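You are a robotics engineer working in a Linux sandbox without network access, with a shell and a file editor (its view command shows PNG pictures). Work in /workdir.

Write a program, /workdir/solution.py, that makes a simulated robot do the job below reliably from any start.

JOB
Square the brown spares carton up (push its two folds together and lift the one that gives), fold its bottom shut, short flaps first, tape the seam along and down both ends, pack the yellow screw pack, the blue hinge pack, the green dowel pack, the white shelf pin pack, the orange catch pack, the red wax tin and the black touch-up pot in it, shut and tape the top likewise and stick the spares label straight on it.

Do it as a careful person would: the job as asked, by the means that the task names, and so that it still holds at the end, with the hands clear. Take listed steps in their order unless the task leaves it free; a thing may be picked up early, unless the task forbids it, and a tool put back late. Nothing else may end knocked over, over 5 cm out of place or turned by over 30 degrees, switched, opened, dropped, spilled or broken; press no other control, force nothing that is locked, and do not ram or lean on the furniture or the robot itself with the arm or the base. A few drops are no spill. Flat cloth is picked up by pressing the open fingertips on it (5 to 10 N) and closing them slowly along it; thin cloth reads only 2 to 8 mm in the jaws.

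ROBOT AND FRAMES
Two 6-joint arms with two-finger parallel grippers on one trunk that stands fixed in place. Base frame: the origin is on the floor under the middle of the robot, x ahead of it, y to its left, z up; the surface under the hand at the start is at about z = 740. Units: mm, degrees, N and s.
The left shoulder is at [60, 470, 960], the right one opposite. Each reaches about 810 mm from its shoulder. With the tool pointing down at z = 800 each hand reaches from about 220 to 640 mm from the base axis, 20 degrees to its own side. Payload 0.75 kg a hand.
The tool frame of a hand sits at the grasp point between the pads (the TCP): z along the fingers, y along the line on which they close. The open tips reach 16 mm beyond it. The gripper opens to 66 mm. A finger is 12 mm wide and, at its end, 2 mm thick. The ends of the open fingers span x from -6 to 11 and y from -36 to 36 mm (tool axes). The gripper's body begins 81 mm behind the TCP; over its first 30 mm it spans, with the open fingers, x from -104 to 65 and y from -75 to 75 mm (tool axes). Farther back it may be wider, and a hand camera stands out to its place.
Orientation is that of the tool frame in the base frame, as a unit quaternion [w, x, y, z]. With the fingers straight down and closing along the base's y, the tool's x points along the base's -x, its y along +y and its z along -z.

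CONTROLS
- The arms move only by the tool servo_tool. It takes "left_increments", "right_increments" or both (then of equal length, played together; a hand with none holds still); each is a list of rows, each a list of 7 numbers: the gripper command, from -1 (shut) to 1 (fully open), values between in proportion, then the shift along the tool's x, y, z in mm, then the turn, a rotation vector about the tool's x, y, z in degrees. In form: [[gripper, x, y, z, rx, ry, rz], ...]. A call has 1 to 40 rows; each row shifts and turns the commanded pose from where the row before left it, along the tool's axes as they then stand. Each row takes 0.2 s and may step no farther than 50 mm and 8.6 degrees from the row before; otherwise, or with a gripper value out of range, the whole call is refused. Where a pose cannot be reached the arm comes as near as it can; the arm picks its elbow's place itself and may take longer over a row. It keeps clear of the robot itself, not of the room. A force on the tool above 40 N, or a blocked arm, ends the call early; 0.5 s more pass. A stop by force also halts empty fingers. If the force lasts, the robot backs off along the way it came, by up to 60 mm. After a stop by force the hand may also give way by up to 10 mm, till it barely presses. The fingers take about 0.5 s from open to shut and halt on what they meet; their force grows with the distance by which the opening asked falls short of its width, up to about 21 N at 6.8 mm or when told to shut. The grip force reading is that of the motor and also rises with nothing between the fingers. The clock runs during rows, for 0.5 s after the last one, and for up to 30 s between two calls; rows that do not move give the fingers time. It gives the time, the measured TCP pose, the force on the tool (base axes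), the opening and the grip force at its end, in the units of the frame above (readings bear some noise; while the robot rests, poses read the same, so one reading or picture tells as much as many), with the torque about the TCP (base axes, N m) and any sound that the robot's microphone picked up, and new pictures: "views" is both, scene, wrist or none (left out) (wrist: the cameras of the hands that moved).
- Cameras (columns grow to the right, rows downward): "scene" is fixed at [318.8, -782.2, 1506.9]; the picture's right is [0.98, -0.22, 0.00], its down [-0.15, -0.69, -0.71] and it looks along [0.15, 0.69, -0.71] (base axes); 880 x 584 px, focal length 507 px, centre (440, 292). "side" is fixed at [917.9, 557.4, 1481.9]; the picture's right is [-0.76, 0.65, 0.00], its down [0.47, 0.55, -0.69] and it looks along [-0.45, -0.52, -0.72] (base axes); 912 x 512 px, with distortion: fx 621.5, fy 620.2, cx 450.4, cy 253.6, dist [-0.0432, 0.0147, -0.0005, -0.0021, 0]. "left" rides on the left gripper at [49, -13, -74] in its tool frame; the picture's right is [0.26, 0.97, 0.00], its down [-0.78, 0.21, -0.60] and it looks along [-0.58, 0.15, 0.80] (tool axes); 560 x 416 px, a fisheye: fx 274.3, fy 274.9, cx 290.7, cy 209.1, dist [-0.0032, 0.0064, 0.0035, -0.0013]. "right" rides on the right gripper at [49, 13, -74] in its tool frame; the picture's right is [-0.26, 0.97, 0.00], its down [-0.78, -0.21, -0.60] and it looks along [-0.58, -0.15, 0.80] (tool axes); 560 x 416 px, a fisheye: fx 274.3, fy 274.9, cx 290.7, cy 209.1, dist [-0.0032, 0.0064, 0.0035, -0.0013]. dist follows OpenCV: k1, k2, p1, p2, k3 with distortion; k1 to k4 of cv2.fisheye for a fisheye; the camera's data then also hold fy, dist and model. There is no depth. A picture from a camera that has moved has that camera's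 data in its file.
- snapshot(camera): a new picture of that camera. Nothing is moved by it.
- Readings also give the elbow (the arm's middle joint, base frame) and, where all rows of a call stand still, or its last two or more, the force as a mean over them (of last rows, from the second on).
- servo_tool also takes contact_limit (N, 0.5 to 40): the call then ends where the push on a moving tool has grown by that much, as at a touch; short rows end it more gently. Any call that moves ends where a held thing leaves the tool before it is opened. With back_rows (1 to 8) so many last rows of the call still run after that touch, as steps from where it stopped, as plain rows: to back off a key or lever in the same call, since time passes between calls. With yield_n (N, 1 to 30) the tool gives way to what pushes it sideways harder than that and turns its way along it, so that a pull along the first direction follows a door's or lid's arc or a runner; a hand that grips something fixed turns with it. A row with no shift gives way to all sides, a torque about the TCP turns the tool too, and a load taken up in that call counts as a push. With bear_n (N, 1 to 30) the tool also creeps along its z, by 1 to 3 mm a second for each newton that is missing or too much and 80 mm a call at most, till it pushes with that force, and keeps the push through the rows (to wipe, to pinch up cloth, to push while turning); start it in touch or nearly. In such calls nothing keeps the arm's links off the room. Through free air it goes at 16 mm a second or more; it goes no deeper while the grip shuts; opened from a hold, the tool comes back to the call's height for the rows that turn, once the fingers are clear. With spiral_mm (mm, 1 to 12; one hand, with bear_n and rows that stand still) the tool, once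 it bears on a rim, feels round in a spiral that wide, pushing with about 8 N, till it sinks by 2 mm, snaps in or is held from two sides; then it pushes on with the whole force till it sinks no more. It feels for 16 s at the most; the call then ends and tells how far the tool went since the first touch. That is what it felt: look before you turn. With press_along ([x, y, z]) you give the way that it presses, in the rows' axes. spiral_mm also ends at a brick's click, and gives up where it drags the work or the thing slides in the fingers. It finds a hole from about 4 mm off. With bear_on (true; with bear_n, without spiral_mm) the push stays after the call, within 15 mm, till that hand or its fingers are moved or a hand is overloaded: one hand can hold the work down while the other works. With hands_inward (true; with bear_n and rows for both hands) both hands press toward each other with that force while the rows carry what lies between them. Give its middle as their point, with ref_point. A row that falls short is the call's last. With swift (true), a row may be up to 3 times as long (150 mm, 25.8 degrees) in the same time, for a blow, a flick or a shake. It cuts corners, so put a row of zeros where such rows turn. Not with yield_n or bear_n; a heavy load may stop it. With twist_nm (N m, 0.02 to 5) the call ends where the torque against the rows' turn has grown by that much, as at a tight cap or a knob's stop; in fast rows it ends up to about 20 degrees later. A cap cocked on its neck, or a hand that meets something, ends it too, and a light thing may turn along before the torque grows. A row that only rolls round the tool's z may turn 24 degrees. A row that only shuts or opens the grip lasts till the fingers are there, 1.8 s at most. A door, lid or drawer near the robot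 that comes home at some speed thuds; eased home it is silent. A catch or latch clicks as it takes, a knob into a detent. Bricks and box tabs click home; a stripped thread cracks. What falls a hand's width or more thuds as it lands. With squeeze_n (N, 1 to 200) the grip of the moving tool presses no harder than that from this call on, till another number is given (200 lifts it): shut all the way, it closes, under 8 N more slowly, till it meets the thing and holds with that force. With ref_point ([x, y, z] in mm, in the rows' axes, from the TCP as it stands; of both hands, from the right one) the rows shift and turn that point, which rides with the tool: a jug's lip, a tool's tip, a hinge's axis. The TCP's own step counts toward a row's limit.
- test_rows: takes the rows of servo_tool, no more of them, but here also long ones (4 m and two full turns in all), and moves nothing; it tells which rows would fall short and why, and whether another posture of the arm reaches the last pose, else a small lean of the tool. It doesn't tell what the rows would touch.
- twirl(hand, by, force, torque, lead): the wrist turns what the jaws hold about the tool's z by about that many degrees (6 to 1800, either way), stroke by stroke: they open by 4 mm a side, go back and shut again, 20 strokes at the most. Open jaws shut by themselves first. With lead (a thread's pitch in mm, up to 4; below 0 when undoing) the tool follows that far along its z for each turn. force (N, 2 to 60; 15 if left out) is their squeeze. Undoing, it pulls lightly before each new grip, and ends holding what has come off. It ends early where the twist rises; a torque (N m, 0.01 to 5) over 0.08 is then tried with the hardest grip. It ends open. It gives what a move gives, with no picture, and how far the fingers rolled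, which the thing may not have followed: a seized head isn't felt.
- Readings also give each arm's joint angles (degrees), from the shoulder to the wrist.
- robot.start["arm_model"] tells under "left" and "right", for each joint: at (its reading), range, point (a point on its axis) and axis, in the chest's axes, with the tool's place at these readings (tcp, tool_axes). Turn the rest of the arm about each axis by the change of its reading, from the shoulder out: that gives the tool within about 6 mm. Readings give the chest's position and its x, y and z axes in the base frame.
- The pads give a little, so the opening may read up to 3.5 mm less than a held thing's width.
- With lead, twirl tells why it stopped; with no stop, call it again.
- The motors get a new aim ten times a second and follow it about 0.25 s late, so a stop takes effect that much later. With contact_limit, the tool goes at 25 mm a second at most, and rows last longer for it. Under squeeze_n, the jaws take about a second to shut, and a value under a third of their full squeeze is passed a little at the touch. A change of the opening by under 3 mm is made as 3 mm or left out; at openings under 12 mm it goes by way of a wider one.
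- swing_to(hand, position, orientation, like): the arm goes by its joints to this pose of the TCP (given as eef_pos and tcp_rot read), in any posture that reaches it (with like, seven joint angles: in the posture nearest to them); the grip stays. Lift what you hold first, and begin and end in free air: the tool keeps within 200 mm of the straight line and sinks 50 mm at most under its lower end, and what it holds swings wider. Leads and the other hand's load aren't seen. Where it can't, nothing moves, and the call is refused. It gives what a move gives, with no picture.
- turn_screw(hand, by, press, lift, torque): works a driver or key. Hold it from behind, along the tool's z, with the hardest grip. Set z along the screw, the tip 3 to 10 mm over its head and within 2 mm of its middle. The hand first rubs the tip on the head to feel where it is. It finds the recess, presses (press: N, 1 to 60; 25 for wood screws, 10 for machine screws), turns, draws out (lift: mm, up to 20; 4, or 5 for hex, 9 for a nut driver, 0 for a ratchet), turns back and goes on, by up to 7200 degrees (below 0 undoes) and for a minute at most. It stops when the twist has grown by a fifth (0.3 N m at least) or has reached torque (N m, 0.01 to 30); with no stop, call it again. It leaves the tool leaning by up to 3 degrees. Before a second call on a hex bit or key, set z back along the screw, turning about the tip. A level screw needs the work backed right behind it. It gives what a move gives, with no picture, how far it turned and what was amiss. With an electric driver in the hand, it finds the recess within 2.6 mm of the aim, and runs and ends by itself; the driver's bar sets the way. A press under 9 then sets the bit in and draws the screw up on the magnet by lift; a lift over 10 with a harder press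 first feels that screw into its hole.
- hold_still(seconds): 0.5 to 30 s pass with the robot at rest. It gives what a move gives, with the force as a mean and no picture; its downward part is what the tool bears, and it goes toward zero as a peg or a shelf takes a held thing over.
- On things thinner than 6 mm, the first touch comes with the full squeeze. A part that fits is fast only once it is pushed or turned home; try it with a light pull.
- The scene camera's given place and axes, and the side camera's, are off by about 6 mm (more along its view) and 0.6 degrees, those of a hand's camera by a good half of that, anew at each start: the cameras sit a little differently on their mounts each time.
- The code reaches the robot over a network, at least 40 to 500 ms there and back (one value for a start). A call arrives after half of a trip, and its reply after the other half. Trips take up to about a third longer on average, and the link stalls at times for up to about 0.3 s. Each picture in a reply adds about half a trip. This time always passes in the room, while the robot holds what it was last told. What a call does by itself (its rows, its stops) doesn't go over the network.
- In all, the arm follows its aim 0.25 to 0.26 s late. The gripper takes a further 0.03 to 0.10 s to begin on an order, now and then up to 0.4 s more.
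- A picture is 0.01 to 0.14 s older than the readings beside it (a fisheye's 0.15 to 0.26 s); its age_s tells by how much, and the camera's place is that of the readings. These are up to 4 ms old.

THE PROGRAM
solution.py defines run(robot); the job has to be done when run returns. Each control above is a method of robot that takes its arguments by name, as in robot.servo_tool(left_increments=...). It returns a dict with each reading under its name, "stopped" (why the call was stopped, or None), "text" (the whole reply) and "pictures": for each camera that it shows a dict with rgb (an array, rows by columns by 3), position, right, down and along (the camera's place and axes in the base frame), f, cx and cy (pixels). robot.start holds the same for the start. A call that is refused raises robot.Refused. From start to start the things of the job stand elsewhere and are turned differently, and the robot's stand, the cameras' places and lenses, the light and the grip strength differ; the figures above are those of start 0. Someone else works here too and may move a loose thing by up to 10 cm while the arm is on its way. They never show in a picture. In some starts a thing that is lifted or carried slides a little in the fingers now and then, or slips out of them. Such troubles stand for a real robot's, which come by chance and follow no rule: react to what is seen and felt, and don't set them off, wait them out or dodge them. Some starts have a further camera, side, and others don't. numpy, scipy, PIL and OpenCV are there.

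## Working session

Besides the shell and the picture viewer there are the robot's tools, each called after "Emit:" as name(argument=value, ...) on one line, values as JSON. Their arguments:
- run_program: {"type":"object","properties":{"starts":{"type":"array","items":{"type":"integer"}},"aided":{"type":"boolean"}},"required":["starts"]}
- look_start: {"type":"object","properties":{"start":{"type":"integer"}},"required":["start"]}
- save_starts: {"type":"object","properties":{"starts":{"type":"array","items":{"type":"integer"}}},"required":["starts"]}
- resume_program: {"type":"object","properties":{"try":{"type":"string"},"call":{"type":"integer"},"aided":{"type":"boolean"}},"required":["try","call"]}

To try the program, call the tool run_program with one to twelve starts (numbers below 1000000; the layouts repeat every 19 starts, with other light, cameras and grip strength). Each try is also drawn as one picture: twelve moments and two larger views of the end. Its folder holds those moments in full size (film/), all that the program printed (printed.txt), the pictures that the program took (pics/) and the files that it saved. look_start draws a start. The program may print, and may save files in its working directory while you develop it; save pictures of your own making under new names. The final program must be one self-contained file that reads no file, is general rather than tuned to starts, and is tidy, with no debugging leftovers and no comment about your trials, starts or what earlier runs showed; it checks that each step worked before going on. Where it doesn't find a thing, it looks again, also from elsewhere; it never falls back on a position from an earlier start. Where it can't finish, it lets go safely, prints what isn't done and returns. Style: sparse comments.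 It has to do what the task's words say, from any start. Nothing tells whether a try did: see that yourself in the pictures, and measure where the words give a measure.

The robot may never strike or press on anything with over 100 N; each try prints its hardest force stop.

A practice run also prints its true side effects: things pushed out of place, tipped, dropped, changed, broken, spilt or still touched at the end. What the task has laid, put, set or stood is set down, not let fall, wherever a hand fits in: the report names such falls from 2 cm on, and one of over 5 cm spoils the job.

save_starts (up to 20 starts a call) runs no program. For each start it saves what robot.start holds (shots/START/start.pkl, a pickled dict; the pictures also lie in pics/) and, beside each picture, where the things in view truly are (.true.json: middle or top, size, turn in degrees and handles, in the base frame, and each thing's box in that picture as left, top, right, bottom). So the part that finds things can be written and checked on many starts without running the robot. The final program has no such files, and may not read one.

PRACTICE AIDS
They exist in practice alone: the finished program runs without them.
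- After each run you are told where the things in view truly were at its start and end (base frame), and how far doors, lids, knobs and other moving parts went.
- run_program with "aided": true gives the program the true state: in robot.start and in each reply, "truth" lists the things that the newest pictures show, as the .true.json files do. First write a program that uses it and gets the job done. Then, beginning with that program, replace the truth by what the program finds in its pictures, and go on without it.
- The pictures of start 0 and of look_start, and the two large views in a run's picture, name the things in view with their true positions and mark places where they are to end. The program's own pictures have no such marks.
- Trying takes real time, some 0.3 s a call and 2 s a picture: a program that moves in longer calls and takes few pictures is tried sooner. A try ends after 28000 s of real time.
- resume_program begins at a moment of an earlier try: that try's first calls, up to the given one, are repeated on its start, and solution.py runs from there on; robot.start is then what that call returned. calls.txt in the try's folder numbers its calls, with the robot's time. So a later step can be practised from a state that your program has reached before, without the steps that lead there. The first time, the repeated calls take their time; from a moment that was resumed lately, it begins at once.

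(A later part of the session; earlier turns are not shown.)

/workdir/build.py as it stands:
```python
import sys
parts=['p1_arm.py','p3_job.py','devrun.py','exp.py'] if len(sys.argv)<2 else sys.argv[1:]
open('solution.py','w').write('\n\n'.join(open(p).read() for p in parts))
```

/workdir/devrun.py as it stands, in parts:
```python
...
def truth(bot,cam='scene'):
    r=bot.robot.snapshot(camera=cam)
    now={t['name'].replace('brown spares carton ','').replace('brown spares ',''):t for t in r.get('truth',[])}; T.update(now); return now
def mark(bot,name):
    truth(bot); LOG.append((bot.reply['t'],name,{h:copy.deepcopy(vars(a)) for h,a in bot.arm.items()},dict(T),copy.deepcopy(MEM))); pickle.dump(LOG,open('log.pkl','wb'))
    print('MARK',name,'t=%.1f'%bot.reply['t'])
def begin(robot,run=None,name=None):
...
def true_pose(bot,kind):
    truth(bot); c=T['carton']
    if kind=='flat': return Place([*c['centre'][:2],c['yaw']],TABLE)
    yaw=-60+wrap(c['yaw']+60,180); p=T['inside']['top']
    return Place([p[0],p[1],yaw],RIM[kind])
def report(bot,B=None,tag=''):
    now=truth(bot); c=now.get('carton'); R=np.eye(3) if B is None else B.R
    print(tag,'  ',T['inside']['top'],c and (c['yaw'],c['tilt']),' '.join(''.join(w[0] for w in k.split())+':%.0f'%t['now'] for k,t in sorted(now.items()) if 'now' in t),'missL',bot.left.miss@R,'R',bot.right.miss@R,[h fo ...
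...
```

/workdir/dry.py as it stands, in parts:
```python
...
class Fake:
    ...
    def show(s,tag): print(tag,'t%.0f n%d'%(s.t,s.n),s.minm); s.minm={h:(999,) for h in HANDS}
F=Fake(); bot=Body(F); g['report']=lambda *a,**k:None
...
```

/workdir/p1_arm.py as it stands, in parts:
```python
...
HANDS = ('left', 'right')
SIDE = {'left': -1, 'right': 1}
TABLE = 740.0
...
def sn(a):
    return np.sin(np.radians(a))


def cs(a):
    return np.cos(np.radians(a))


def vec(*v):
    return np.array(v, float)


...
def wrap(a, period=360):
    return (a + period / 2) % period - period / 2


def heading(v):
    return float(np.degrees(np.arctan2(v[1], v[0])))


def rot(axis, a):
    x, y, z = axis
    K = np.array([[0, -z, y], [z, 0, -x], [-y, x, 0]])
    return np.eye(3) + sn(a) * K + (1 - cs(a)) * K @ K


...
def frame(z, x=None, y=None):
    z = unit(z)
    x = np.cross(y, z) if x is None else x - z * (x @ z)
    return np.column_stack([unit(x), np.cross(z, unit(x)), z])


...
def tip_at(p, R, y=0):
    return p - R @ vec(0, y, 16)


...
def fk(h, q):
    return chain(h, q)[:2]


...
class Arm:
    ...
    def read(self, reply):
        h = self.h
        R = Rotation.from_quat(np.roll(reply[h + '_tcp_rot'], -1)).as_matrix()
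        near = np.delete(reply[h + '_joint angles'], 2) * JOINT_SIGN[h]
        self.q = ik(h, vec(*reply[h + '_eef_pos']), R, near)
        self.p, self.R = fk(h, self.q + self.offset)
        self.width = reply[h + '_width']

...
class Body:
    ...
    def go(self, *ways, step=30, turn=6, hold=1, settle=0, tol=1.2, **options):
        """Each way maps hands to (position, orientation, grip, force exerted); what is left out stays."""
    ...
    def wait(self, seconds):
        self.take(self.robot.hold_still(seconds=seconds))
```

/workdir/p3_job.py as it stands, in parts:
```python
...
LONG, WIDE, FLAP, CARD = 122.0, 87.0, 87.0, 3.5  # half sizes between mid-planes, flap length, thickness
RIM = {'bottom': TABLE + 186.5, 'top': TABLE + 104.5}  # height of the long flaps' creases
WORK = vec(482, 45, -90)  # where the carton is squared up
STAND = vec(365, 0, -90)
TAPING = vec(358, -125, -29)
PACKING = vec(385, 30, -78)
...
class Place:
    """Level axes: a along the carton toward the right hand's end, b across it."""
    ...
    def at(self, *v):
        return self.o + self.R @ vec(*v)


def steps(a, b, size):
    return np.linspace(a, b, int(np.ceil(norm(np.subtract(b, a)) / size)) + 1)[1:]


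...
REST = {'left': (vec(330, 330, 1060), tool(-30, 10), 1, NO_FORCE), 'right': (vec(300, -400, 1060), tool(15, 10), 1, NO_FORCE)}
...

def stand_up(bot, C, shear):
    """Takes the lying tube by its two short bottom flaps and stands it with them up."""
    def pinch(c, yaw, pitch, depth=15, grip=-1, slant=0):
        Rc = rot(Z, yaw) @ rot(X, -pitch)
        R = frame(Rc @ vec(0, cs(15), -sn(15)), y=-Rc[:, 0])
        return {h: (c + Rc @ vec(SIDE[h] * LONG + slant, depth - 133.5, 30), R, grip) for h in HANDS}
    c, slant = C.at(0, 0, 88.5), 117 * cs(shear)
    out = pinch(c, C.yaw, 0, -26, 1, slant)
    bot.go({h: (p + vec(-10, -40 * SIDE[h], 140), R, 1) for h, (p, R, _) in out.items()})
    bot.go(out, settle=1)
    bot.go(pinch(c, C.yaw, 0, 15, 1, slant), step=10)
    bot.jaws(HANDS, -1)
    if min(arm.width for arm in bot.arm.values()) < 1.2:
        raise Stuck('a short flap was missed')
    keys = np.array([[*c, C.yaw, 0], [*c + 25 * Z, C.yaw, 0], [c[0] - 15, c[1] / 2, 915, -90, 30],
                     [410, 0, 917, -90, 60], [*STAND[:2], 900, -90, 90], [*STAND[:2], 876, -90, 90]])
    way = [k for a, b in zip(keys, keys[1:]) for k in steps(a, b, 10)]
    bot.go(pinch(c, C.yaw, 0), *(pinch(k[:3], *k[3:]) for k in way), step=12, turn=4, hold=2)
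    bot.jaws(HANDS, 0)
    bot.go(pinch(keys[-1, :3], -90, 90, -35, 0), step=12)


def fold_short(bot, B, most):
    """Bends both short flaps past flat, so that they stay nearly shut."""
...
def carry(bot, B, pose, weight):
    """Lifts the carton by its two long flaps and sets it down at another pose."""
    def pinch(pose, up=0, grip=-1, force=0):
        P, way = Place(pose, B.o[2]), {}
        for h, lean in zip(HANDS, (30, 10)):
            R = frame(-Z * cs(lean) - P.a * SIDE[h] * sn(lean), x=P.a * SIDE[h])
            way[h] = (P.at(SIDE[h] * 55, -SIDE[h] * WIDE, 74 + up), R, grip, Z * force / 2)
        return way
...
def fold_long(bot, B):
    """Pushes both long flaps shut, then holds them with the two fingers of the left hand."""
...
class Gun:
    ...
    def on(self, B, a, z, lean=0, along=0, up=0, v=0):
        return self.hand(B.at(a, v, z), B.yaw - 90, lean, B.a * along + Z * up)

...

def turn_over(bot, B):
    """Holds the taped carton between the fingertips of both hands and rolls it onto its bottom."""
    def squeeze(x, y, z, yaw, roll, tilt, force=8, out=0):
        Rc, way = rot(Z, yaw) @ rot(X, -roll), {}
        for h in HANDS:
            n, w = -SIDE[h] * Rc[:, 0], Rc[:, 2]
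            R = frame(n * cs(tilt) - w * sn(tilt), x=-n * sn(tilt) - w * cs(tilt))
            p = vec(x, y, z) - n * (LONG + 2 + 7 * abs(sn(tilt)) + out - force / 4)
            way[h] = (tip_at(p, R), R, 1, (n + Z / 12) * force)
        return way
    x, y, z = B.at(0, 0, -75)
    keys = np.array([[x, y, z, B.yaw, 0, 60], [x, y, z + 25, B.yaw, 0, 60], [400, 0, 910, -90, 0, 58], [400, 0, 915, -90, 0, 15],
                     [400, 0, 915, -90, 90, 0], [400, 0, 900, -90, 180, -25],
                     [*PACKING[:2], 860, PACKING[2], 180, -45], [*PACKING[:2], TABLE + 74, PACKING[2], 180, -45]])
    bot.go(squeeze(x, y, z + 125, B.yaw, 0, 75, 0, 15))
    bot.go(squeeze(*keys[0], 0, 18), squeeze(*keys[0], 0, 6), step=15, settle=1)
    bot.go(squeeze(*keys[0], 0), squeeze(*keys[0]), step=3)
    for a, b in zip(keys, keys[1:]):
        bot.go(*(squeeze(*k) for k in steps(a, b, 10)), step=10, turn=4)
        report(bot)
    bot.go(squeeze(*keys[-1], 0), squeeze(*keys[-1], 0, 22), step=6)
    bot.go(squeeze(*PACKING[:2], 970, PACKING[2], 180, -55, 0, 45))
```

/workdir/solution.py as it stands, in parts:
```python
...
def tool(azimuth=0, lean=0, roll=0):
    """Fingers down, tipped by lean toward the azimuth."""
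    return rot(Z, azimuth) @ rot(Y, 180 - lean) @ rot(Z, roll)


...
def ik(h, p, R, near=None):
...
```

View /workdir/v/a.png

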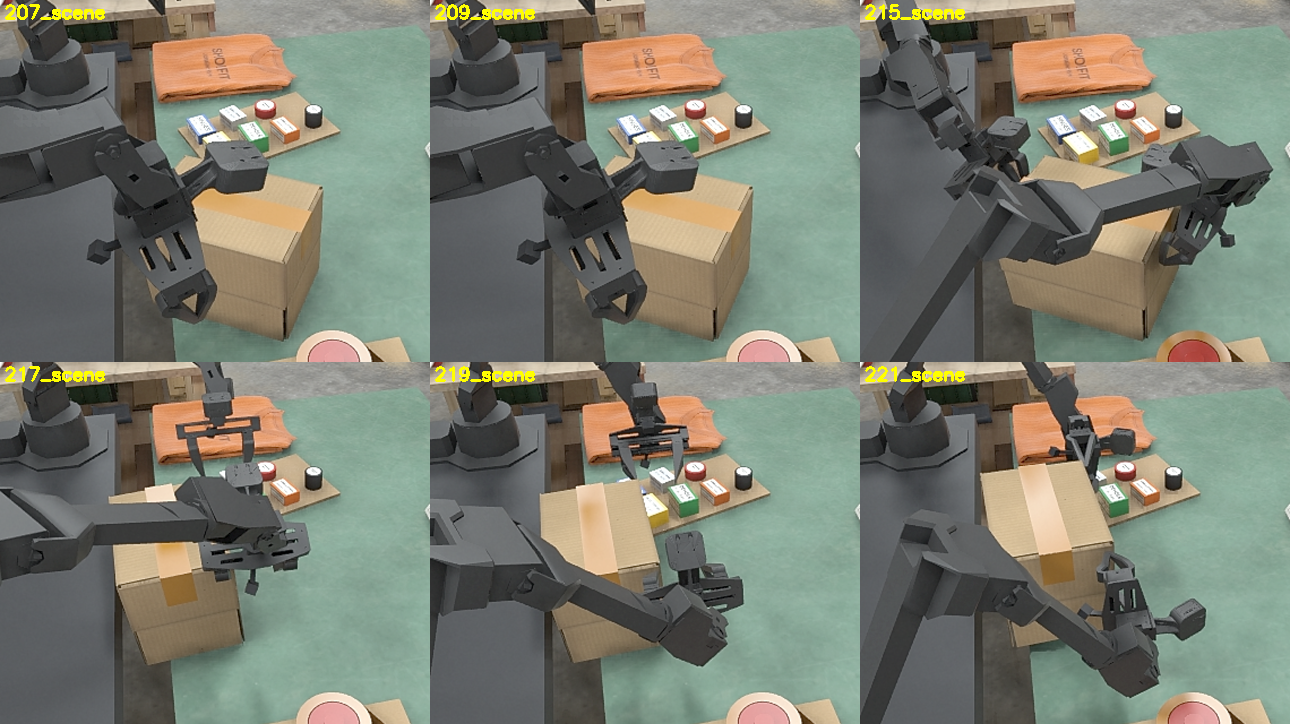

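```bash
cd /workdir; cat dry.py d1.py
cat > exp.py <<'E'
def run(robot):
    bot=begin(robot,'046','put')
    B=true_pose(bot,'bottom')
    def squeeze(x, y, z, yaw, roll, tilt, force=8, out=0):
        Rc, way = rot(Z, yaw) @ rot(X, -roll), {}
        for h in HANDS:
            n, w = -SIDE[h] * Rc[:, 0], Rc[:, 2]
            R = frame(n * cs(tilt) - w * sn(tilt), x=-n * sn(tilt) - w * cs(tilt))
            p = vec(x, y, z) - n * (LONG + 2 + out)
            way[h] = (tip_at(p, R), R, 1, n * force)
        return way
    def tips():
        print('   tips',[((a.p+16*a.R[:,2])-B.o)@B.R for a in bot.arm.values()],'sent',[((lambda p,R:p+16*R[:,2])(*fk(a.h,a.sent+a.offset))-B.o)@B.a for a in bot.arm.values()],'F',[vec(*bot.reply[h+'_contact_force'])@B.R for h in HANDS])
    x, y, z = B.at(0, 0, -75)
    bot.go(squeeze(x, y, z + 125, B.yaw, 0, 75, 0, 22))
    k=[x,y,z,B.yaw,0,60]
    bot.go(squeeze(*k, 0, 24), squeeze(*k, 0, 13), step=15, settle=1); tips()
    for out in (8,4,0):
        bot.go(squeeze(*k, 0, out), step=3, hold=2); tips()
    for f in (4,8,12,16):
        bot.go(squeeze(*k, f, 0), step=3, hold=2); tips()
    report(bot,B)
    k[2]+=25
    bot.go(squeeze(*k, 16, 0), step=5, hold=2); tips(); report(bot,B)
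    for f in (12,8,4):
        bot.go(squeeze(*k, f, 0), step=3, hold=8); tips(); report(bot,B)
E
python build.py; python dry.py d1.py | tail -5
```

```text
"runs exp.py against a kinematic stand-in to catch reach errors"
import pickle,sys,numpy as np
src=open('solution.py').read(); g={}; exec(compile(src,'solution.py','exec'),g)
globals().update({k:v for k,v in g.items() if not k.startswith('__')})
class Fake:
    def __init__(s):
        s.start=pickle.load(open('shots/0/start.pkl','rb')); s.pose={h:[vec(*s.start[h+'_eef_pos']),Rotation.from_quat(np.roll(s.start[h+'_tcp_rot'],-1)).as_matrix()] for h in HANDS}; s.t=0; s.n=0; s.w=3; s.minm={h:(999,) for h in HANDS}
    def rep(s):
        r={'t':s.t,'stopped':None}; s.n+=1
        for h,(p,R) in s.pose.items():
            q=ik(h,p,R); r.update({h+'_eef_pos':p,h+'_tcp_rot':np.roll(Rotation.from_matrix(R).as_quat(),1),h+'_joint angles':np.insert(q*JOINT_SIGN[h],2,0),h+'_width':s.w})
        return r
    def servo_tool(s,**k):
        for h in HANDS:
            for r in k.get(h+'_increments',[]):
                assert norm(r[1:4])<50 and norm(r[4:])<8.6,(h,r)
                p,R=s.pose[h]; s.pose[h]=[p+R@r[1:4],R@spin(r[4:])]; q=ik(h,*s.pose[h]); m=min(margin(q),abs(q[4])-10)
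                if m<s.minm[h][0]: s.minm[h]=(round(m),q.round(),p.round())
        s.t+=0.5+0.2*max(len(k.get(h+'_increments',[])) for h in HANDS); return s.rep()
    def swing_to(s,**k): return s.rep()
    def hold_still(s,seconds): s.t+=seconds; return s.rep()
    def show(s,tag): print(tag,'t%.0f n%d'%(s.t,s.n),s.minm); s.minm={h:(999,) for h in HANDS}
F=Fake(); bot=Body(F); g['report']=lambda *a,**k:None
exec(open(sys.argv[1]).read())
bot.go(REST); F.show('')
turn_over(bot,Place([368,-124,-32],RIM['bottom'])); F.show('turn')
fold_short(bot,Place(PACKING,RIM['top']),105); F.show('short')
carry(bot,Place(PACKING,RIM['top']),TAPING,1.3); F.show('carry')
fold_long(bot,Place(TAPING,RIM['top'])); F.show('long')
 t3 n1 {'left': (42, array([-25.,  -1.,  96.,   0.,  84., -22.]), array([ 387.,  320., 1022.])), 'right': (39, array([53., 21., 71., -1., 87., 51.]), array([344., -72., 994.]))}
turn t48 n14 {'left': (16, array([-57.,  12., 107.,  -4.,  26.,   7.]), array([320.,  42., 929.])), 'right': (19, array([  22.,   51.,   49.,   24.,   96., -128.]), array([ 504., -206.,  890.]))}
short t75 n20 {'left': (29, array([ -46.,   26.,   99.,  -17.,   39., -136.]), array([373.,  95., 839.])), 'right': (30, array([ 46.,  40.,  74.,  20.,  56., 114.]), array([402., -36., 840.]))}
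carry t99 n29 {'left': (28, array([-48.,  21.,  89.,  -7.,  38.,  12.]), array([419.,  55., 949.])), 'right': (42, array([ 45.,  28.,  65.,  17.,  75., 114.]), array([407., -53., 999.]))}
long t138 n45 {'left': (19, array([-72.,  38.,  84.,  30.,  29., -46.]), array([289., -77., 842.])), 'right': (8, array([ 44.,   9., 125.,  28.,  18., -42.]), array([ 339., -157.,  864.]))}
```

Emit:
resume_program(try="runs/046_start0", call=171, aided=true)

```text
start 0: the program ran to its end; ended at 446 s after 21 calls; force stops 0; side effects: sp carton right is still touched; sp carton left is still touched; picture: runs/048_start0/film.png
truly, at the start (base frame, mm): brown spares carton middle [405.0, 20.0, 742.0], turned -95.0 degrees; yellow screw pack middle [386.0, 237.0, 766.0], turned -67.0 degrees; brown spares carton inside top [361.0, 23.0, 828.0], turned -95.0 degrees; blue hinge pack middle [354.0, 331.0, 762.0], turned -74.0 degrees; green dowel pack middle [462.0, 262.0, 769.0], turned -76.0 degrees; white shelf pin pack middle [430.0, 357.0, 764.0], turned -65.0 degrees; orange catch pack middle [538.0, 287.0, 763.0], turned -69.0 degrees; red wax tin middle [511.0, 384.0, 761.0], turned -71.0 degrees; black touch-up pot middle [612.0, 317.0, 769.0], turned -71.0 degrees; spares label middle [436.0, -502.0, 824.0], turned -90.0 degrees; brown spares carton back bottom flap middle [297.0, -141.0, 752.0], turned to 0.0 degrees (shut 90.0, open 0.0); brown spares carton back wall middle [390.0, -150.0, 752.0], turned to 178.0 degrees (shut 90.0, open 0.0); brown spares carton front bottom flap middle [312.0, 28.0, 742.0], turned to 0.0 degrees (shut 90.0, open 0.0); brown spares carton right bottom flap middle [297.0, -177.0, 745.0], turned to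 -0.0 degrees (shut 90.0, open 0.0); brown spares carton left bottom flap middle [319.0, 62.0, 749.0], turned to 0.0 degrees (shut 90.0, open 0.0); brown spares carton right wall middle [387.0, -185.0, 745.0], turned to 2.0 degrees (shut 90.0, open 0.0)
truly, at the end (base frame, mm): brown spares carton middle [322.0, -199.0, 876.0], turned -32.0 degrees; yellow screw pack middle [387.0, 241.0, 766.0], turned -68.0 degrees; brown spares carton inside top [368.0, -126.0, 921.0], turned -32.0 degrees; blue hinge pack middle [354.0, 332.0, 762.0], turned -75.0 degrees; green dowel pack middle [462.0, 262.0, 769.0], turned -77.0 degrees; white shelf pin pack middle [430.0, 357.0, 764.0], turned -66.0 degrees; orange catch pack middle [538.0, 287.0, 763.0], turned -70.0 degrees; red wax tin middle [511.0, 384.0, 761.0], turned -72.0 degrees; black touch-up pot middle [612.0, 318.0, 769.0], turned -72.0 degrees; spares label middle [436.0, -502.0, 824.0], turned -90.0 degrees; brown spares carton left wall middle [265.0, -61.0, 876.0], turned to 89.7 degrees (shut 90.0, open 0.0); brown spares carton right wall middle [471.0, -190.0, 876.0], turned to 89.7 degrees (shut 90.0, open 0.0); brown spares carton right bottom flap middle [435.0, -167.0, 923.0], turned to 90.0 degrees (shut 90.0, open 0.0); brown spares carton left bottom flap middle [302.0, -84.0, 923.0], turned to 90.0 degrees (shut 90.0, open 0.0); brown spares carton left top flap middle [265.0, -61.0, 787.0], turned to 0.0 degrees (shut 90.0, open 0.0); brown spares carton right top flap middle [471.0, -191.0, 787.0], turned to -0.0 degrees (shut 90.0, open 0.0)
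truly, parts that move: brown spares carton back bottom flap turns from 90 (shut) to 0 (open) degrees: 0 at the start, 0 to 90.3 on the way, 90.3 at the end; brown spares carton back wall turns from 90 (shut) to 0 (open) degrees: 178 at the start, 178 to 178 on the way, 178 at the end; brown spares carton front bottom flap turns from 90 (shut) to 0 (open) degrees: 0 at the start, 0 to 90.2 on the way, 90.2 at the end; brown spares carton right bottom flap turns from 90 (shut) to 0 (open) degrees: -0 at the start, -0 to 90 on the way, 90 at the end; brown spares carton left bottom flap turns from 90 (shut) to 0 (open) degrees: 0 at the start, 0 to 90 on the way, 90 at the end; brown spares carton right wall turns from 90 (shut) to 0 (open) degrees: 2 at the start, 2 to 89.7 on the way, 89.7 at the end; brown spares carton left wall turns from 90 (shut) to 0 (open) degrees: 89.7 at the start, 89.7 to 89.8 on the way, 89.7 at the end; brown spares carton right top flap turns from 90 (shut) to 0 (open) degrees: -0 at the start, -0 to -0 on the way, -0 at the end
p.float64(128.27974994321548)] F [array([-6.9,  5.2,  2.1]), array([11.9, 15.2, -3.5])]
   tips [array([-124.9,   -2.6,  -74.2]), array([127.7,   0.1, -75. ])] sent [np.float64(-115.91532663118794), np.float64(124.26736369039438)] F [array([-10.1,   7.6,   0.3]), array([12.2, 13.9, -1.8])]
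   tips [array([-124.7,   -2.5,  -74.2]), array([127.5,   0. , -74.8])] sent [np.float64(-106.89072049462554), np.float64(110.09823224378661)] F [array([-12.7,   7.3,  -0.5]), array([13.2,  9.5, -1.7])]
   tips [array([-124.4,   -3.8,  -74. ]), array([127.6,  -0.2, -74.8])] sent [np.float64(-98.32046133955653), np.float64(96.06283908698423)] F [array([-11.4,   1.3,   1.1]), array([12.6,  2.7, -1.4])]
   tips [array([-124.3,   -3.9,  -73.9]), array([127.4,  -2.2, -76.7])] sent [np.float64(-89.93564573942515), np.float64(81.97672524145351)] F [array([-18.7,   4.3,  -0.8]), array([23. , 10.9, -1.6])]
   tips [array([-124.3,   -4.1,  -73.6]), array([127.4,  -2.3, -74.9])] sent [np.float64(-81.71767137004261), np.float64(67.8521230030284)] F [array([-22.5,   2.7,  -1.9]), array([15.1, -3.9, -1.9])]
    [367.0, -125.0, 921.0] (-32.0, 90) lbf:90 ltf:0 lw:90 rbf:90 rtf:-0 rw:90 missL [-0.3 -3.9  1.4] R [ 3.4 -2.3  0.1] []
   tips [array([-123.6,   -0.1,  -56.2]), array([128. ,  -0.5, -49. ])] sent [np.float64(-83.12666549837232), np.float64(69.94872357472767)] F [array([-16.9,   1. ,  -6.2]), array([15.6, -2.9, -5. ])]
    [368.0, -126.0, 921.0] (-32.0, 90) lbf:90 ltf:0 lw:90 rbf:90 rtf:-0 rw:90 missL [ 0.5 -0.1 -6.1] R [ 3.9 -0.4  1. ] []
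   tips [array([-123.7,   -0.2,  -55.1]), array([128.1,   0.6, -47.4])] sent [np.float64(-95.50323974640199), np.float64(87.68864510284224)] F [array([-7.2, -3.9, -2.6]), array([10.8, -2.6, -4.9])]
    [368.0, -126.0, 921.0] (-32.0, 90) lbf:90 ltf:0 lw:90 rbf:90 rtf:-0 rw:90 missL [ 0.4 -0.3 -5. ] R [4.  0.6 2.6] []
   tips [array([-123.8,    0.3,  -54.9]), array([128.3,   1.9, -45.2])] sent [np.float64(-104.82048108712358), np.float64(101.6086367286558)] F [array([ 1.1, -8.3, -0.9]), array([16.4, 10.6, -1.4])]
    [368.0, -126.0, 921.0] (-32.0, 90) lbf:90 ltf:0 lw:90 rbf:90 rtf:-0 rw:90 missL [ 0.3  0.2 -4.8] R [4.2 1.9 4.8] []
   tips [array([-124.2,    0.3,  -54.8]), array([128.2,   2.1, -45.7])] sent [np.float64(-113.24052471948166), np.float64(115.45875894804384)] F [array([-1.7, -2.5, -0.5]), array([ 9.5,  7. , -1.9])]
    [368.0, -126.0, 921.0] (-32.0, 90) lbf:90 ltf:0 lw:90 rbf:90 rtf:-0 rw:90 missL [-0.1  0.2 -4.7] R [4.1 2.  4.4] []
```

```bash
cd /workdir; cat > exp.py <<'E'
def run(robot):
    bot=begin(robot,'046','put')
    def squeeze(B, z, tilt, force=8, out=0, grip=1):
        way = {}
        for h in HANDS:
            n, w = -SIDE[h] * B.a, Z
            R = frame(n * cs(tilt) - w * sn(tilt), x=-n * sn(tilt) - w * cs(tilt))
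            p = B.at(0,0,z) - n * (LONG + 2 + out)
            way[h] = (tip_at(p, R), R, grip, n * force)
        return way
    def tips(tag):
        truth(bot); print(tag,'tips',[((a.p+16*a.R[:,2])-B.o)@B.R for a in bot.arm.values()],T['inside']['top'])
    B=true_pose(bot,'bottom')
    bot.go(squeeze(B, 50, 75, 0, 22))
    for tilt,grip in ((45,1),(30,1),(20,1),(30,-1)):
        B=true_pose(bot,'bottom'); z=-45 if tilt<30 else -65
        bot.go(squeeze(B,z,tilt,0,24,grip), squeeze(B,z,tilt,0,10,grip), step=15, settle=1)
        bot.go(squeeze(B,z,tilt,0,1,grip),squeeze(B,z,tilt,10,1,grip), step=3, hold=2); tips('%d %d sq'%(tilt,grip))
        bot.go(squeeze(B,z+20,tilt,10,1,grip), step=5, hold=2); tips('   up')
        bot.wait(5); tips('   5s')
        bot.go(squeeze(B,z,tilt,10,1,grip),squeeze(B,z,tilt,0,1,grip),squeeze(B,z,tilt,0,24,grip), step=5, hold=2)
E
python build.py
```

```text
(no output)
```

Emit:
resume_program(try="runs/046_start0", call=171, aided=true)

```text
start 0: the program crashed; ended at 438 s after 14 calls; force stops 0; side effects: none; picture: runs/049_start0/film.png
truly, at the start (base frame, mm): brown spares carton middle [405.0, 20.0, 742.0], turned -95.0 degrees; yellow screw pack middle [386.0, 237.0, 766.0], turned -67.0 degrees; brown spares carton inside top [361.0, 23.0, 828.0], turned -95.0 degrees; blue hinge pack middle [354.0, 331.0, 762.0], turned -74.0 degrees; green dowel pack middle [462.0, 262.0, 769.0], turned -76.0 degrees; white shelf pin pack middle [430.0, 357.0, 764.0], turned -65.0 degrees; orange catch pack middle [538.0, 287.0, 763.0], turned -69.0 degrees; red wax tin middle [511.0, 384.0, 761.0], turned -71.0 degrees; black touch-up pot middle [612.0, 317.0, 769.0], turned -71.0 degrees; spares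 label middle [436.0, -502.0, 824.0], turned -90.0 degrees; brown spares carton back bottom flap middle [297.0, -141.0, 752.0], turned to 0.0 degrees (shut 90.0, open 0.0); brown spares carton back wall middle [390.0, -150.0, 752.0], turned to 178.0 degrees (shut 90.0, open 0.0); brown spares carton front bottom flap middle [312.0, 28.0, 742.0], turned to 0.0 degrees (shut 90.0, open 0.0); brown spares carton right bottom flap middle [297.0, -177.0, 745.0], turned to -0.0 degrees (shut 90.0, open 0.0); brown spares carton left bottom flap middle [319.0, 62.0, 749.0], turned to 0.0 degrees (shut 90.0, open 0.0); brown spares carton right wall middle [387.0, -185.0, 745.0], turned to 2.0 degrees (shut 90.0, open 0.0)
truly, at the end (base frame, mm): brown spares carton middle [322.0, -199.0, 876.0], turned -32.0 degrees; yellow screw pack middle [387.0, 241.0, 766.0], turned -68.0 degrees; brown spares carton inside top [367.0, -125.0, 921.0], turned -32.0 degrees; blue hinge pack middle [354.0, 332.0, 762.0], turned -75.0 degrees; green dowel pack middle [462.0, 262.0, 769.0], turned -77.0 degrees; white shelf pin pack middle [430.0, 357.0, 764.0], turned -66.0 degrees; orange catch pack middle [538.0, 287.0, 763.0], turned -70.0 degrees; red wax tin middle [511.0, 384.0, 761.0], turned -72.0 degrees; black touch-up pot middle [612.0, 318.0, 769.0], turned -72.0 degrees; spares label middle [436.0, -502.0, 824.0], turned -90.0 degrees; brown spares carton right wall middle [471.0, -189.0, 876.0], turned to 89.7 degrees (shut 90.0, open 0.0); brown spares carton left wall middle [264.0, -61.0, 876.0], turned to 89.7 degrees (shut 90.0, open 0.0); brown spares carton left top flap middle [264.0, -61.0, 787.0], turned to 0.0 degrees (shut 90.0, open 0.0); brown spares carton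 right bottom flap middle [435.0, -166.0, 923.0], turned to 90.0 degrees (shut 90.0, open 0.0); brown spares carton right top flap middle [471.0, -189.0, 787.0], turned to -0.0 degrees (shut 90.0, open 0.0); brown spares carton left bottom flap middle [301.0, -84.0, 923.0], turned to 90.0 degrees (shut 90.0, open 0.0)
truly, parts that move: brown spares carton back bottom flap turns from 90 (shut) to 0 (open) degrees: 0 at the start, 0 to 90.3 on the way, 90.3 at the end; brown spares carton back wall turns from 90 (shut) to 0 (open) degrees: 178 at the start, 178 to 178 on the way, 178 at the end; brown spares carton front bottom flap turns from 90 (shut) to 0 (open) degrees: 0 at the start, 0 to 90.2 on the way, 90.2 at the end; brown spares carton right bottom flap turns from 90 (shut) to 0 (open) degrees: -0 at the start, -0 to 90 on the way, 90 at the end; brown spares carton left bottom flap turns from 90 (shut) to 0 (open) degrees: 0 at the start, 0 to 90 on the way, 90 at the end; brown spares carton right wall turns from 90 (shut) to 0 (open) degrees: 2 at the start, 2 to 89.7 on the way, 89.7 at the end; brown spares carton left wall turns from 90 (shut) to 0 (open) degrees: 89.7 at the start, 89.7 to 89.8 on the way, 89.7 at the end; brown spares carton right top flap turns from 90 (shut) to 0 (open) degrees: -0 at the start, -0 to -0 on the way, -0 at the end
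45 1 sq tips [array([-124.7,   -0.9,  -62.9]), array([126.3,  -0.3, -65.7])] [367.0, -125.0, 921.0]
   up tips [array([-124.3,    1.8,  -48.4]), array([126.7,   1.4, -44.5])] [367.0, -125.0, 921.0]
   5s tips [array([-124. ,    0.7,  -46.1]), array([127. ,   2.2, -42.3])] [368.0, -125.0, 921.0]
Traceback (most recent call last):
  File "solution.py", line 633, in run
    bot.go(squeeze(B,z,tilt,0,24,grip), squeeze(B,z,tilt,0,10,grip), step=15, settle=1)
    ~~~~~~^^^^^^^^^^^^^^^^^^^^^^^^^^^^^^^^^^^^^^^^^^^^^^^^^^^^^^^^^^^^^^^^^^^^^^^^^^^^^
  File "solution.py", line 233, in go
    plans = {h: self.arm[h].plan(*way.get(h, ())) for h in rows}
                ~~~~~~~~~~~~~~~~^^^^^^^^^^^^^^^^^
  File "solution.py", line 185, in plan
    raise Stuck(f'the {self.h} hand cannot reach {np.round(p)}')
<run_path>.Stuck: the right hand cannot reach [ 504. -211.  870.]
```

```bash
cd /workdir; cat > exp.py <<'E'
def run(robot):
    bot=begin(robot,'046','put')
    def squeeze(B, z, tilt, force=8, out=0, grip=1, roll=0):
        way = {}
        for h in HANDS:
            n, w = -SIDE[h] * B.a, Z
            R = frame(n * cs(tilt) - w * sn(tilt), x=-n * sn(tilt) - w * cs(tilt))@rot(Z,roll*SIDE[h])
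            p = B.at(0,0,z) - n * (LONG + 2 + out)
            way[h] = (tip_at(p, R), R, grip, n * force)
        return way
    def tips(tag):
        truth(bot); print(tag,'tips',[((a.p+16*a.R[:,2])-B.o)@B.R for a in bot.arm.values()],T['inside']['top'])
    B=true_pose(bot,'bottom')
    bot.go(squeeze(B, 50, 75, 0, 22))
    bot.go(squeeze(B,-50,60,0,24),squeeze(B,-50,60,0,2),squeeze(B,-50,60,4,2),step=10)
    mid=vec(*B.pose[:2],-100); end=vec(mid[0]+125*sn(10),0,-100)
    way=[*steps(B.pose,mid,6),*steps(mid,end,10),*steps(end,vec(*end[:2],-90),5)]
    bot.go(*(squeeze(Place(p,B.o[2]),-50,60,4,2) for p in way),step=10,turn=4)
    B=Place(way[-1],B.o[2]); bot.go(squeeze(B,-50,60,0,2),squeeze(B,-50,60,0,24),step=10); report(bot); print(way[-1])
    mark(bot,'slid')
    for tilt,roll in ((35,0),(25,0),(15,0),(5,0),(15,180),(30,180),(45,180)):
        B=true_pose(bot,'bottom'); z=-45
        if (tilt,roll)==(15,180):
            for r in (45,90,135,180): bot.go(squeeze(B,0,15,0,40,roll=r))
        s=lambda z,f,o: squeeze(B,z,tilt,f,o,1,roll)
        bot.go(s(z,0,24), s(z,0,10), step=15, settle=1)
        bot.go(s(z,0,1),s(z,8,1), step=3, hold=2); tips('%d %d sq'%(tilt,roll))
        bot.go(s(z+20,8,1), step=5, hold=2); tips('   up')
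        bot.wait(5); tips('   5s')
        bot.go(s(z,8,1),s(z,0,1),s(z,0,24), step=5, hold=2)
E
cat > dx.py <<'E'
"dry run of exp.py with a fixed pose as truth"
import sys
POSE=eval(sys.argv[2]) if len(sys.argv)>2 else None
g['begin']=lambda *a,**k:bot
seq=list(POSE)
def tp(b,kind):
    p=seq.pop(0) if len(seq)>1 else seq[0]
    return Place(p,TABLE if kind=='flat' else RIM[kind])
g['true_pose']=tp; g['truth']=lambda *a,**k:{}; g['T'].update({'inside':{'top':[0,0,0]}}); g['mark']=lambda b,n:F.show(n); g['print']=lambda *a,**k:None
bot.go(REST); g['run'](F); F.show('end')
E
python build.py; python dry.py dx.py "[[367,-125,-32],[389,0,-90]]" 2>&1 | tail -4
```

```text
slid t24 n6 {'left': (20, array([-62.,  22.,  95.,  -1.,  30.,   2.]), array([306., -14., 911.])), 'right': (21, array([  22.,   49.,   48.,   24.,   99., -126.]), array([ 503., -207.,  911.]))}
end t136 n52 {'left': (19, array([ -18.,   34.,  121., -104.,   78.,  156.]), array([390., 166., 890.])), 'right': (19, array([  18.,   34.,  121.,  104.,   78., -156.]), array([ 390., -166.,  890.]))}
```

Emit:
resume_program(try="runs/046_start0", call=171, aided=true)

```text
start 0: the program ran to its end; ended at 586 s after 83 calls; force stops 0; side effects: none; picture: runs/050_start0/film.png
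truly, at the start (base frame, mm): brown spares carton middle [405.0, 20.0, 742.0], turned -95.0 degrees; yellow screw pack middle [386.0, 237.0, 766.0], turned -67.0 degrees; brown spares carton inside top [361.0, 23.0, 828.0], turned -95.0 degrees; blue hinge pack middle [354.0, 331.0, 762.0], turned -74.0 degrees; green dowel pack middle [462.0, 262.0, 769.0], turned -76.0 degrees; white shelf pin pack middle [430.0, 357.0, 764.0], turned -65.0 degrees; orange catch pack middle [538.0, 287.0, 763.0], turned -69.0 degrees; red wax tin middle [511.0, 384.0, 761.0], turned -71.0 degrees; black touch-up pot middle [612.0, 317.0, 769.0], turned -71.0 degrees; spares label middle [436.0, -502.0, 824.0], turned -90.0 degrees; brown spares carton back bottom flap middle [297.0, -141.0, 752.0], turned to 0.0 degrees (shut 90.0, open 0.0); brown spares carton back wall middle [390.0, -150.0, 752.0], turned to 178.0 degrees (shut 90.0, open 0.0); brown spares carton front bottom flap middle [312.0, 28.0, 742.0], turned to 0.0 degrees (shut 90.0, open 0.0); brown spares carton right bottom flap middle [297.0, -177.0, 745.0], turned to -0.0 degrees (shut 90.0, open 0.0); brown spares carton left bottom flap middle [319.0, 62.0, 749.0], turned to 0.0 degrees (shut 90.0, open 0.0); brown spares carton right wall middle [387.0, -185.0, 745.0], turned to 2.0 degrees (shut 90.0, open 0.0)
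truly, at the end (base frame, mm): brown spares carton middle [283.0, 2.0, 876.0], turned -90.0 degrees; yellow screw pack middle [387.0, 241.0, 766.0], turned -68.0 degrees; brown spares carton inside top [370.0, 2.0, 921.0], turned -90.0 degrees; blue hinge pack middle [354.0, 332.0, 762.0], turned -75.0 degrees; green dowel pack middle [462.0, 262.0, 769.0], turned -77.0 degrees; white shelf pin pack middle [430.0, 357.0, 764.0], turned -66.0 degrees; orange catch pack middle [538.0, 287.0, 763.0], turned -70.0 degrees; red wax tin middle [511.0, 384.0, 761.0], turned -72.0 degrees; black touch-up pot middle [612.0, 318.0, 769.0], turned -72.0 degrees; spares label middle [436.0, -502.0, 824.0], turned -90.0 degrees; brown spares carton right wall middle [371.0, -120.0, 876.0], turned to 89.7 degrees (shut 90.0, open 0.0); brown spares carton left wall middle [370.0, 124.0, 876.0], turned to 89.7 degrees (shut 90.0, open 0.0); brown spares carton right bottom flap middle [371.0, -77.0, 923.0], turned to 89.8 degrees (shut 90.0, open 0.0); brown spares carton left bottom flap middle [370.0, 80.0, 923.0], turned to 89.8 degrees (shut 90.0, open 0.0); brown spares carton left top flap middle [370.0, 124.0, 787.0], turned to 0.0 degrees (shut 90.0, open 0.0); brown spares carton right top flap middle [370.0, -120.0, 787.0], turned to -0.0 degrees (shut 90.0, open 0.0)
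truly, parts that move: brown spares carton back bottom flap turns from 90 (shut) to 0 (open) degrees: 0 at the start, 0 to 90.3 on the way, 90.3 at the end; brown spares carton back wall turns from 90 (shut) to 0 (open) degrees: 178 at the start, 178 to 178 on the way, 178 at the end; brown spares carton front bottom flap turns from 90 (shut) to 0 (open) degrees: 0 at the start, 0 to 90.2 on the way, 90.2 at the end; brown spares carton right bottom flap turns from 90 (shut) to 0 (open) degrees: -0 at the start, -0 to 90 on the way, 89.8 at the end; brown spares carton left bottom flap turns from 90 (shut) to 0 (open) degrees: 0 at the start, 0 to 90 on the way, 89.8 at the end; brown spares carton right wall turns from 90 (shut) to 0 (open) degrees: 2 at the start, 2 to 89.7 on the way, 89.7 at the end; brown spares carton left wall turns from 90 (shut) to 0 (open) degrees: 89.7 at the start, 89.7 to 89.8 on the way, 89.7 at the end; brown spares carton right top flap turns from 90 (shut) to 0 (open) degrees: -0 at the start, -0 to -0 on the way, -0 at the end
    [369.0, 2.0, 921.0] (-90.0, 90) lbf:90 ltf:0 lw:90 rbf:90 rtf:-0 rw:90 missL [-0.  -1.  -0.2] R [ 1.3  2.3 -0.7] []
[388.7   0.  -90. ]
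MARK slid t=432.6
35 0 sq tips [array([-126. ,    1.3,  -43.1]), array([126.3,   0.4, -46.1])] [370.0, 2.0, 921.0]
   up tips [array([-126.1,    0.3,  -26.6]), array([125.9,  -2. , -27.6])] [370.0, 2.0, 921.0]
   5s tips [array([-126.1,    1.5,  -25.2]), array([125.8,  -0.4, -26. ])] [369.0, 2.0, 921.0]
25 0 sq tips [array([-125.3,   -0.5,  -45. ]), array([125.7,   0.7, -44.8])] [369.0, 2.0, 921.0]
   up tips [array([-125.7,   -1.1,  -27.3]), array([125.5,  -0.8, -27. ])] [370.0, 2.0, 921.0]
   5s tips [array([-125.8,   -0.3,  -25.7]), array([125.4,   0.7, -25.1])] [370.0, 2.0, 921.0]
15 0 sq tips [array([-125. ,    1.2,  -45.4]), array([125.3,  -0.8, -45.7])] [370.0, 2.0, 921.0]
   up tips [array([-125.1,    1.6,  -26.5]), array([125.2,  -0.2, -30.1])] [370.0, 1.0, 938.0]
   5s tips [array([-125.5,    1.2,  -26.4]), array([124.9,  -0.4, -29. ])] [370.0, 2.0, 939.0]
5 0 sq tips [array([-124.8,   -0.3,  -43.7]), array([124.3,  -0.7, -43.8])] [370.0, 2.0, 921.0]
   up tips [array([-125.1,   -0.1,  -27.7]), array([124.5,  -1. , -27.8])] [370.0, 2.0, 937.0]
   5s tips [array([-125. ,   -1.3,  -27.8]), array([124. ,  -2.1, -27.5])] [369.0, 2.0, 937.0]
15 180 sq tips [array([-126.7,    1.6,  -45.1]), array([127.1,   1.1, -45.2])] [371.0, 1.0, 921.0]
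   up tips [array([-126.9,    2.1,  -26.5]), array([127.1,   1.6, -27.7])] [371.0, 1.0, 939.0]
   5s tips [array([-127. ,    0.9,  -26.5]), array([127. ,   1. , -27.5])] [370.0, 2.0, 939.0]
30 180 sq tips [array([-128.6,    3.4,  -44.2]), array([129.1,   2.6, -45.3])] [370.0, 2.0, 921.0]
   up tips [array([-128.6,    3.2,  -26.9]), array([129.6,   2.6, -26.9])] [370.0, 1.0, 921.0]
   5s tips [array([-128.7,    4.4,  -25.5]), array([129.7,   3.7, -25.8])] [370.0, 1.0, 921.0]
45 180 sq tips [array([-131.6,    4.3,  -45.2]), array([130.8,   3.6, -46.9])] [370.0, 2.0, 921.0]
   up tips [array([-131.1,    3.7,  -29. ]), array([131.4,   2.8, -30.7])] [370.0, 2.0, 921.0]
   5s tips [array([-131. ,    4.9,  -27.6]), array([131.2,   4.1, -28.8])] [370.0, 2.0, 921.0]
```

```bash
cd /workdir
python - <<'E'
s=open('p3_job.py').read()
i=s.index('def turn_over')
s=s[:i]+'''def squeeze(c, yaw, roll=0, tilt=0, force=0, out=0, grip=1):
    """Fingertips on both end walls, on the line through c. They only grip when nearly head-on."""
    Rc, way = rot(Z, yaw) @ rot(X, -roll), {}
    for h in HANDS:
        n, w = -SIDE[h] * Rc[:, 0], Rc[:, 2]
        R = frame(n * cs(tilt) - w * sn(tilt), x=-n * sn(tilt) - w * cs(tilt))
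        way[h] = (tip_at(c - n * (LONG + 3 + out), R), R, grip, n * force)
    return way


def slide_square(bot, B, y):
    """Turns the carton between the hands till it lies across the robot, and slides it lengthwise."""
    c = B.at(0, 0, -50)
    turned = np.r_[c, -100]
    moved = turned + (y - c[1]) * vec(sn(10) / cs(10), 1, 0, 0)
    way = [*steps(np.r_[c, B.yaw], turned, 6), *steps(turned, moved, 10), *steps(moved, np.r_[moved[:3], -90], 5)]
    bot.go(squeeze(c + 100 * Z, B.yaw, tilt=75, out=22))
    bot.go(squeeze(c, B.yaw, tilt=60, out=22), squeeze(c, B.yaw, tilt=60), step=10)
    bot.go(*(squeeze(k[:3], k[3], tilt=60, force=4) for k in way), step=10, turn=4)
    bot.go(squeeze(moved[:3], -90, tilt=60), squeeze(moved[:3], -90, tilt=60, out=25), squeeze(moved[:3] + 30 * Z, -90, tilt=30, out=40), step=10)


def lay_down(bot, B):
    """Lifts the taped carton and lays it on its side, the open end toward the robot."""
    def hold(k, force=8, out=0, tilt=0):
        return squeeze(k[:3], k[3], k[4], tilt, force, out, 0.4)
    c, end = B.at(0, -50, -50), vec(WORK[0], 0, TABLE + WIDE + 51)
    keys = np.array([[*c, B.yaw, 0], [*c + 30 * Z, B.yaw, 0], [*(c + end)[:2] / 2, 935, -90, 45], [*end + 30 * Z, -90, 90], [*end, -90, 90]])
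    bot.go(hold(keys[0], 0, 30, 8), hold(keys[0], 0, 10, 5), step=15, settle=1)
    bot.go(hold(keys[0], 0), hold(keys[0]), step=3)
    for a, b in zip(keys, keys[1:]):
        bot.go(*(hold(k) for k in steps(a, b, 10)), step=10, turn=4)
        report(bot)
    bot.go(hold(keys[-1], 0), hold(keys[-1], 0, 25), step=6)
    bot.go(hold(keys[-1] + vec(-30, 0, 110, 0, 0), 0, 45))
'''
s=s.replace('''def stand_up(bot, C, shear):
    """Takes the lying tube by its two short bottom flaps and stands it with them up."""''','''def stand_up(bot, C, shear, pose, rim):
    """Takes the lying carton by the two short flaps that face the robot and stands it with them up."""''')
s=s.replace("[410, 0, 917, -90, 60], [*STAND[:2], 900, -90, 90], [*STAND[:2], 876, -90, 90]])","[410, 0, 917, -90, 60], [*pose[:2], 900, -90, 90], [*pose[:2], rim - 51, pose[2], 90]])")
s=s.replace("bot.go(pinch(keys[-1, :3], -90, 90, -35, 0), step=12)","bot.go(pinch(keys[-1, :3], pose[2], 90, -35, 0), step=12)")
open('p3_job.py','w').write(s)
s=open('devrun.py').read()
s=s.replace("    yaw=-60+wrap","""    if kind=='side':
        l,r=(vec(*T[k]['centre']) for k in ('left wall','right wall')); print('side',l,r,T['inside'],c); return Place([*(l+r)[:2]/2,-90+wrap(heading(r-l)+90,180)],TABLE)
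    yaw=-60+wrap""")
open('devrun.py','w').write(s)
s=open('dx.py').read()
s=s.replace("TABLE if kind=='flat'","TABLE if kind in('flat','side')")
open('dx.py','w').write(s)
E
cat > exp.py <<'E'
def run(robot):
    bot=begin(robot,'050','slid')
    lay_down(bot,true_pose(bot,'bottom')); truth(bot,'side'); truth(bot,'left'); truth(bot,'right'); mark(bot,'laid')
    stand_up(bot,true_pose(bot,'side'),90,PACKING,RIM['top']); report(bot); mark(bot,'turned')
    fold_short(bot,true_pose(bot,'top'),105); report(bot); mark(bot,'short2')
    carry(bot,true_pose(bot,'top'),TAPING,1.3); report(bot); mark(bot,'carried2')
    fold_long(bot,true_pose(bot,'top')); report(bot); mark(bot,'long2')
E
python build.py; python dry.py dx.py "[[370,2,-90],[482,0,-90],[385,30,-78],[385,30,-78],[358,-125,-29]]" 2>&1 | tail -7; grep -n "432\.\|433\." runs/050_start0/calls.txt
```

```text
    ~~~~~~^^^^^^^^^^^^^^^^^^^^^^^^^^^^^^^^^^^^^^^^^^^^^^^^^^^^^^^^^^^^^^^^^^^^^^^^^^^^^^^^^^^
  File "solution.py", line 233, in go
    plans = {h: self.arm[h].plan(*way.get(h, ())) for h in rows}
                ~~~~~~~~~~~~~~~~^^^^^^^^^^^^^^^^^
  File "solution.py", line 185, in plan
    raise Stuck(f'the {self.h} hand cannot reach {np.round(p)}')
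Stuck: the right hand cannot reach [ 415.  -92. 1018.]
178:178 432.6 s servo_tool
179:179 433.0 s snapshot
180:180 433.6 s snapshot
```

```bash
cd /workdir; python dry.py dx.py "[[370,2,-90],[482,0,-90],[385,30,-78],[385,30,-78],[358,-125,-29]]" 2>&1 | head -20; python - <<'E'
exec(open('/workdir/solution.py').read())
for k in ([370-50,2,876,-90,0],[400,0,935,-90,45],[482,0,878,-90,90],[452,0,988,-90,90]):
    w=squeeze(vec(*k[:3]),k[3],k[4],0,0,30)
    print([ik(h,*w[h][:2]).round() for h in HANDS])
print(ik('right',vec(415,-92,1018),tool(0,75,0)))
E
```

```text
laid t29 n10 {'left': (6, array([ -26.,   36.,  131., -116.,   85.,  169.]), array([321., 145., 878.])), 'right': (7, array([  28.,   35.,  131.,  116.,   84., -168.]), array([ 313., -130.,  881.]))}
Traceback (most recent call last):
  File "/workdir/dry.py", line 24, in <module>
    exec(open(sys.argv[1]).read())
    ~~~~^^^^^^^^^^^^^^^^^^^^^^^^^^
  File "<string>", line 10, in <module>
  File "solution.py", line 635, in run
    stand_up(bot,true_pose(bot,'side'),90,PACKING,RIM['top']); report(bot); mark(bot,'turned')
    ~~~~~~~~^^^^^^^^^^^^^^^^^^^^^^^^^^^^^^^^^^^^^^^^^^^^^^^^^
  File "solution.py", line 358, in stand_up
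    bot.go(pinch(c, C.yaw, 0), *(pinch(k[:3], *k[3:]) for k in way), step=12, turn=4, hold=2)
    ~~~~~~^^^^^^^^^^^^^^^^^^^^^^^^^^^^^^^^^^^^^^^^^^^^^^^^^^^^^^^^^^^^^^^^^^^^^^^^^^^^^^^^^^^
  File "solution.py", line 233, in go
    plans = {h: self.arm[h].plan(*way.get(h, ())) for h in rows}
                ~~~~~~~~~~~~~~~~^^^^^^^^^^^^^^^^^
  File "solution.py", line 185, in plan
    raise Stuck(f'the {self.h} hand cannot reach {np.round(p)}')
Stuck: the right hand cannot reach [ 415.  -92. 1018.]
[array([ -21.,   35.,  134., -110.,   86.,  170.]), array([  21.,   35.,  134.,  111.,   86., -170.])]
[array([ -16.,   29.,  119., -104.,   82.,  105.]), array([  16.,   29.,  119.,  104.,   82., -105.])]
[array([ -13.,   47.,   98., -101.,   82.,   55.]), array([ 13.,  47.,  98., 101.,  82., -55.])]
[array([ -14.,   27.,  107., -100.,   80.,   46.]), array([ 14.,  27., 107., 100.,  80., -46.])]
[ 66.8  19.  102.  -88.3  62.6 117.5]
```

```bash
cd /workdir; python - <<'E'
s=open('p3_job.py').read()
s=s.replace("[*pose[:2], 900, -90, 90], [*pose[:2], rim - 51, pose[2], 90]])","[*STAND[:2], 900, -90, 90], [*pose[:2], rim - 28, pose[2], 90], [*pose[:2], rim - 51, pose[2], 90]])")
s=s.replace("return squeeze(k[:3], k[3], k[4], tilt, force, out, 0.4)","return squeeze(k[:3], k[3], k[4] + 20, tilt, force, out, 0.4)")
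open('p3_job.py','w').write(s)
E
python build.py; python dry.py dx.py "[[370,2,-90],[482,0,-90],[385,30,-78],[385,30,-78],[358,-125,-29]]" 2>&1 | tail -7
```

```text
    ~~~~~~^^^^^^^^^^^^^^^^^^^^^^^^^^^^^^^^^^^^^^^^^^^^^^^^^^^^^^^^^^^^^^^^^^^^^^^^^^^^^^^^^^^
  File "solution.py", line 233, in go
    plans = {h: self.arm[h].plan(*way.get(h, ())) for h in rows}
                ~~~~~~~~~~~~~~~~^^^^^^^^^^^^^^^^^
  File "solution.py", line 185, in plan
    raise Stuck(f'the {self.h} hand cannot reach {np.round(p)}')
Stuck: the right hand cannot reach [435. -87. 943.]
```

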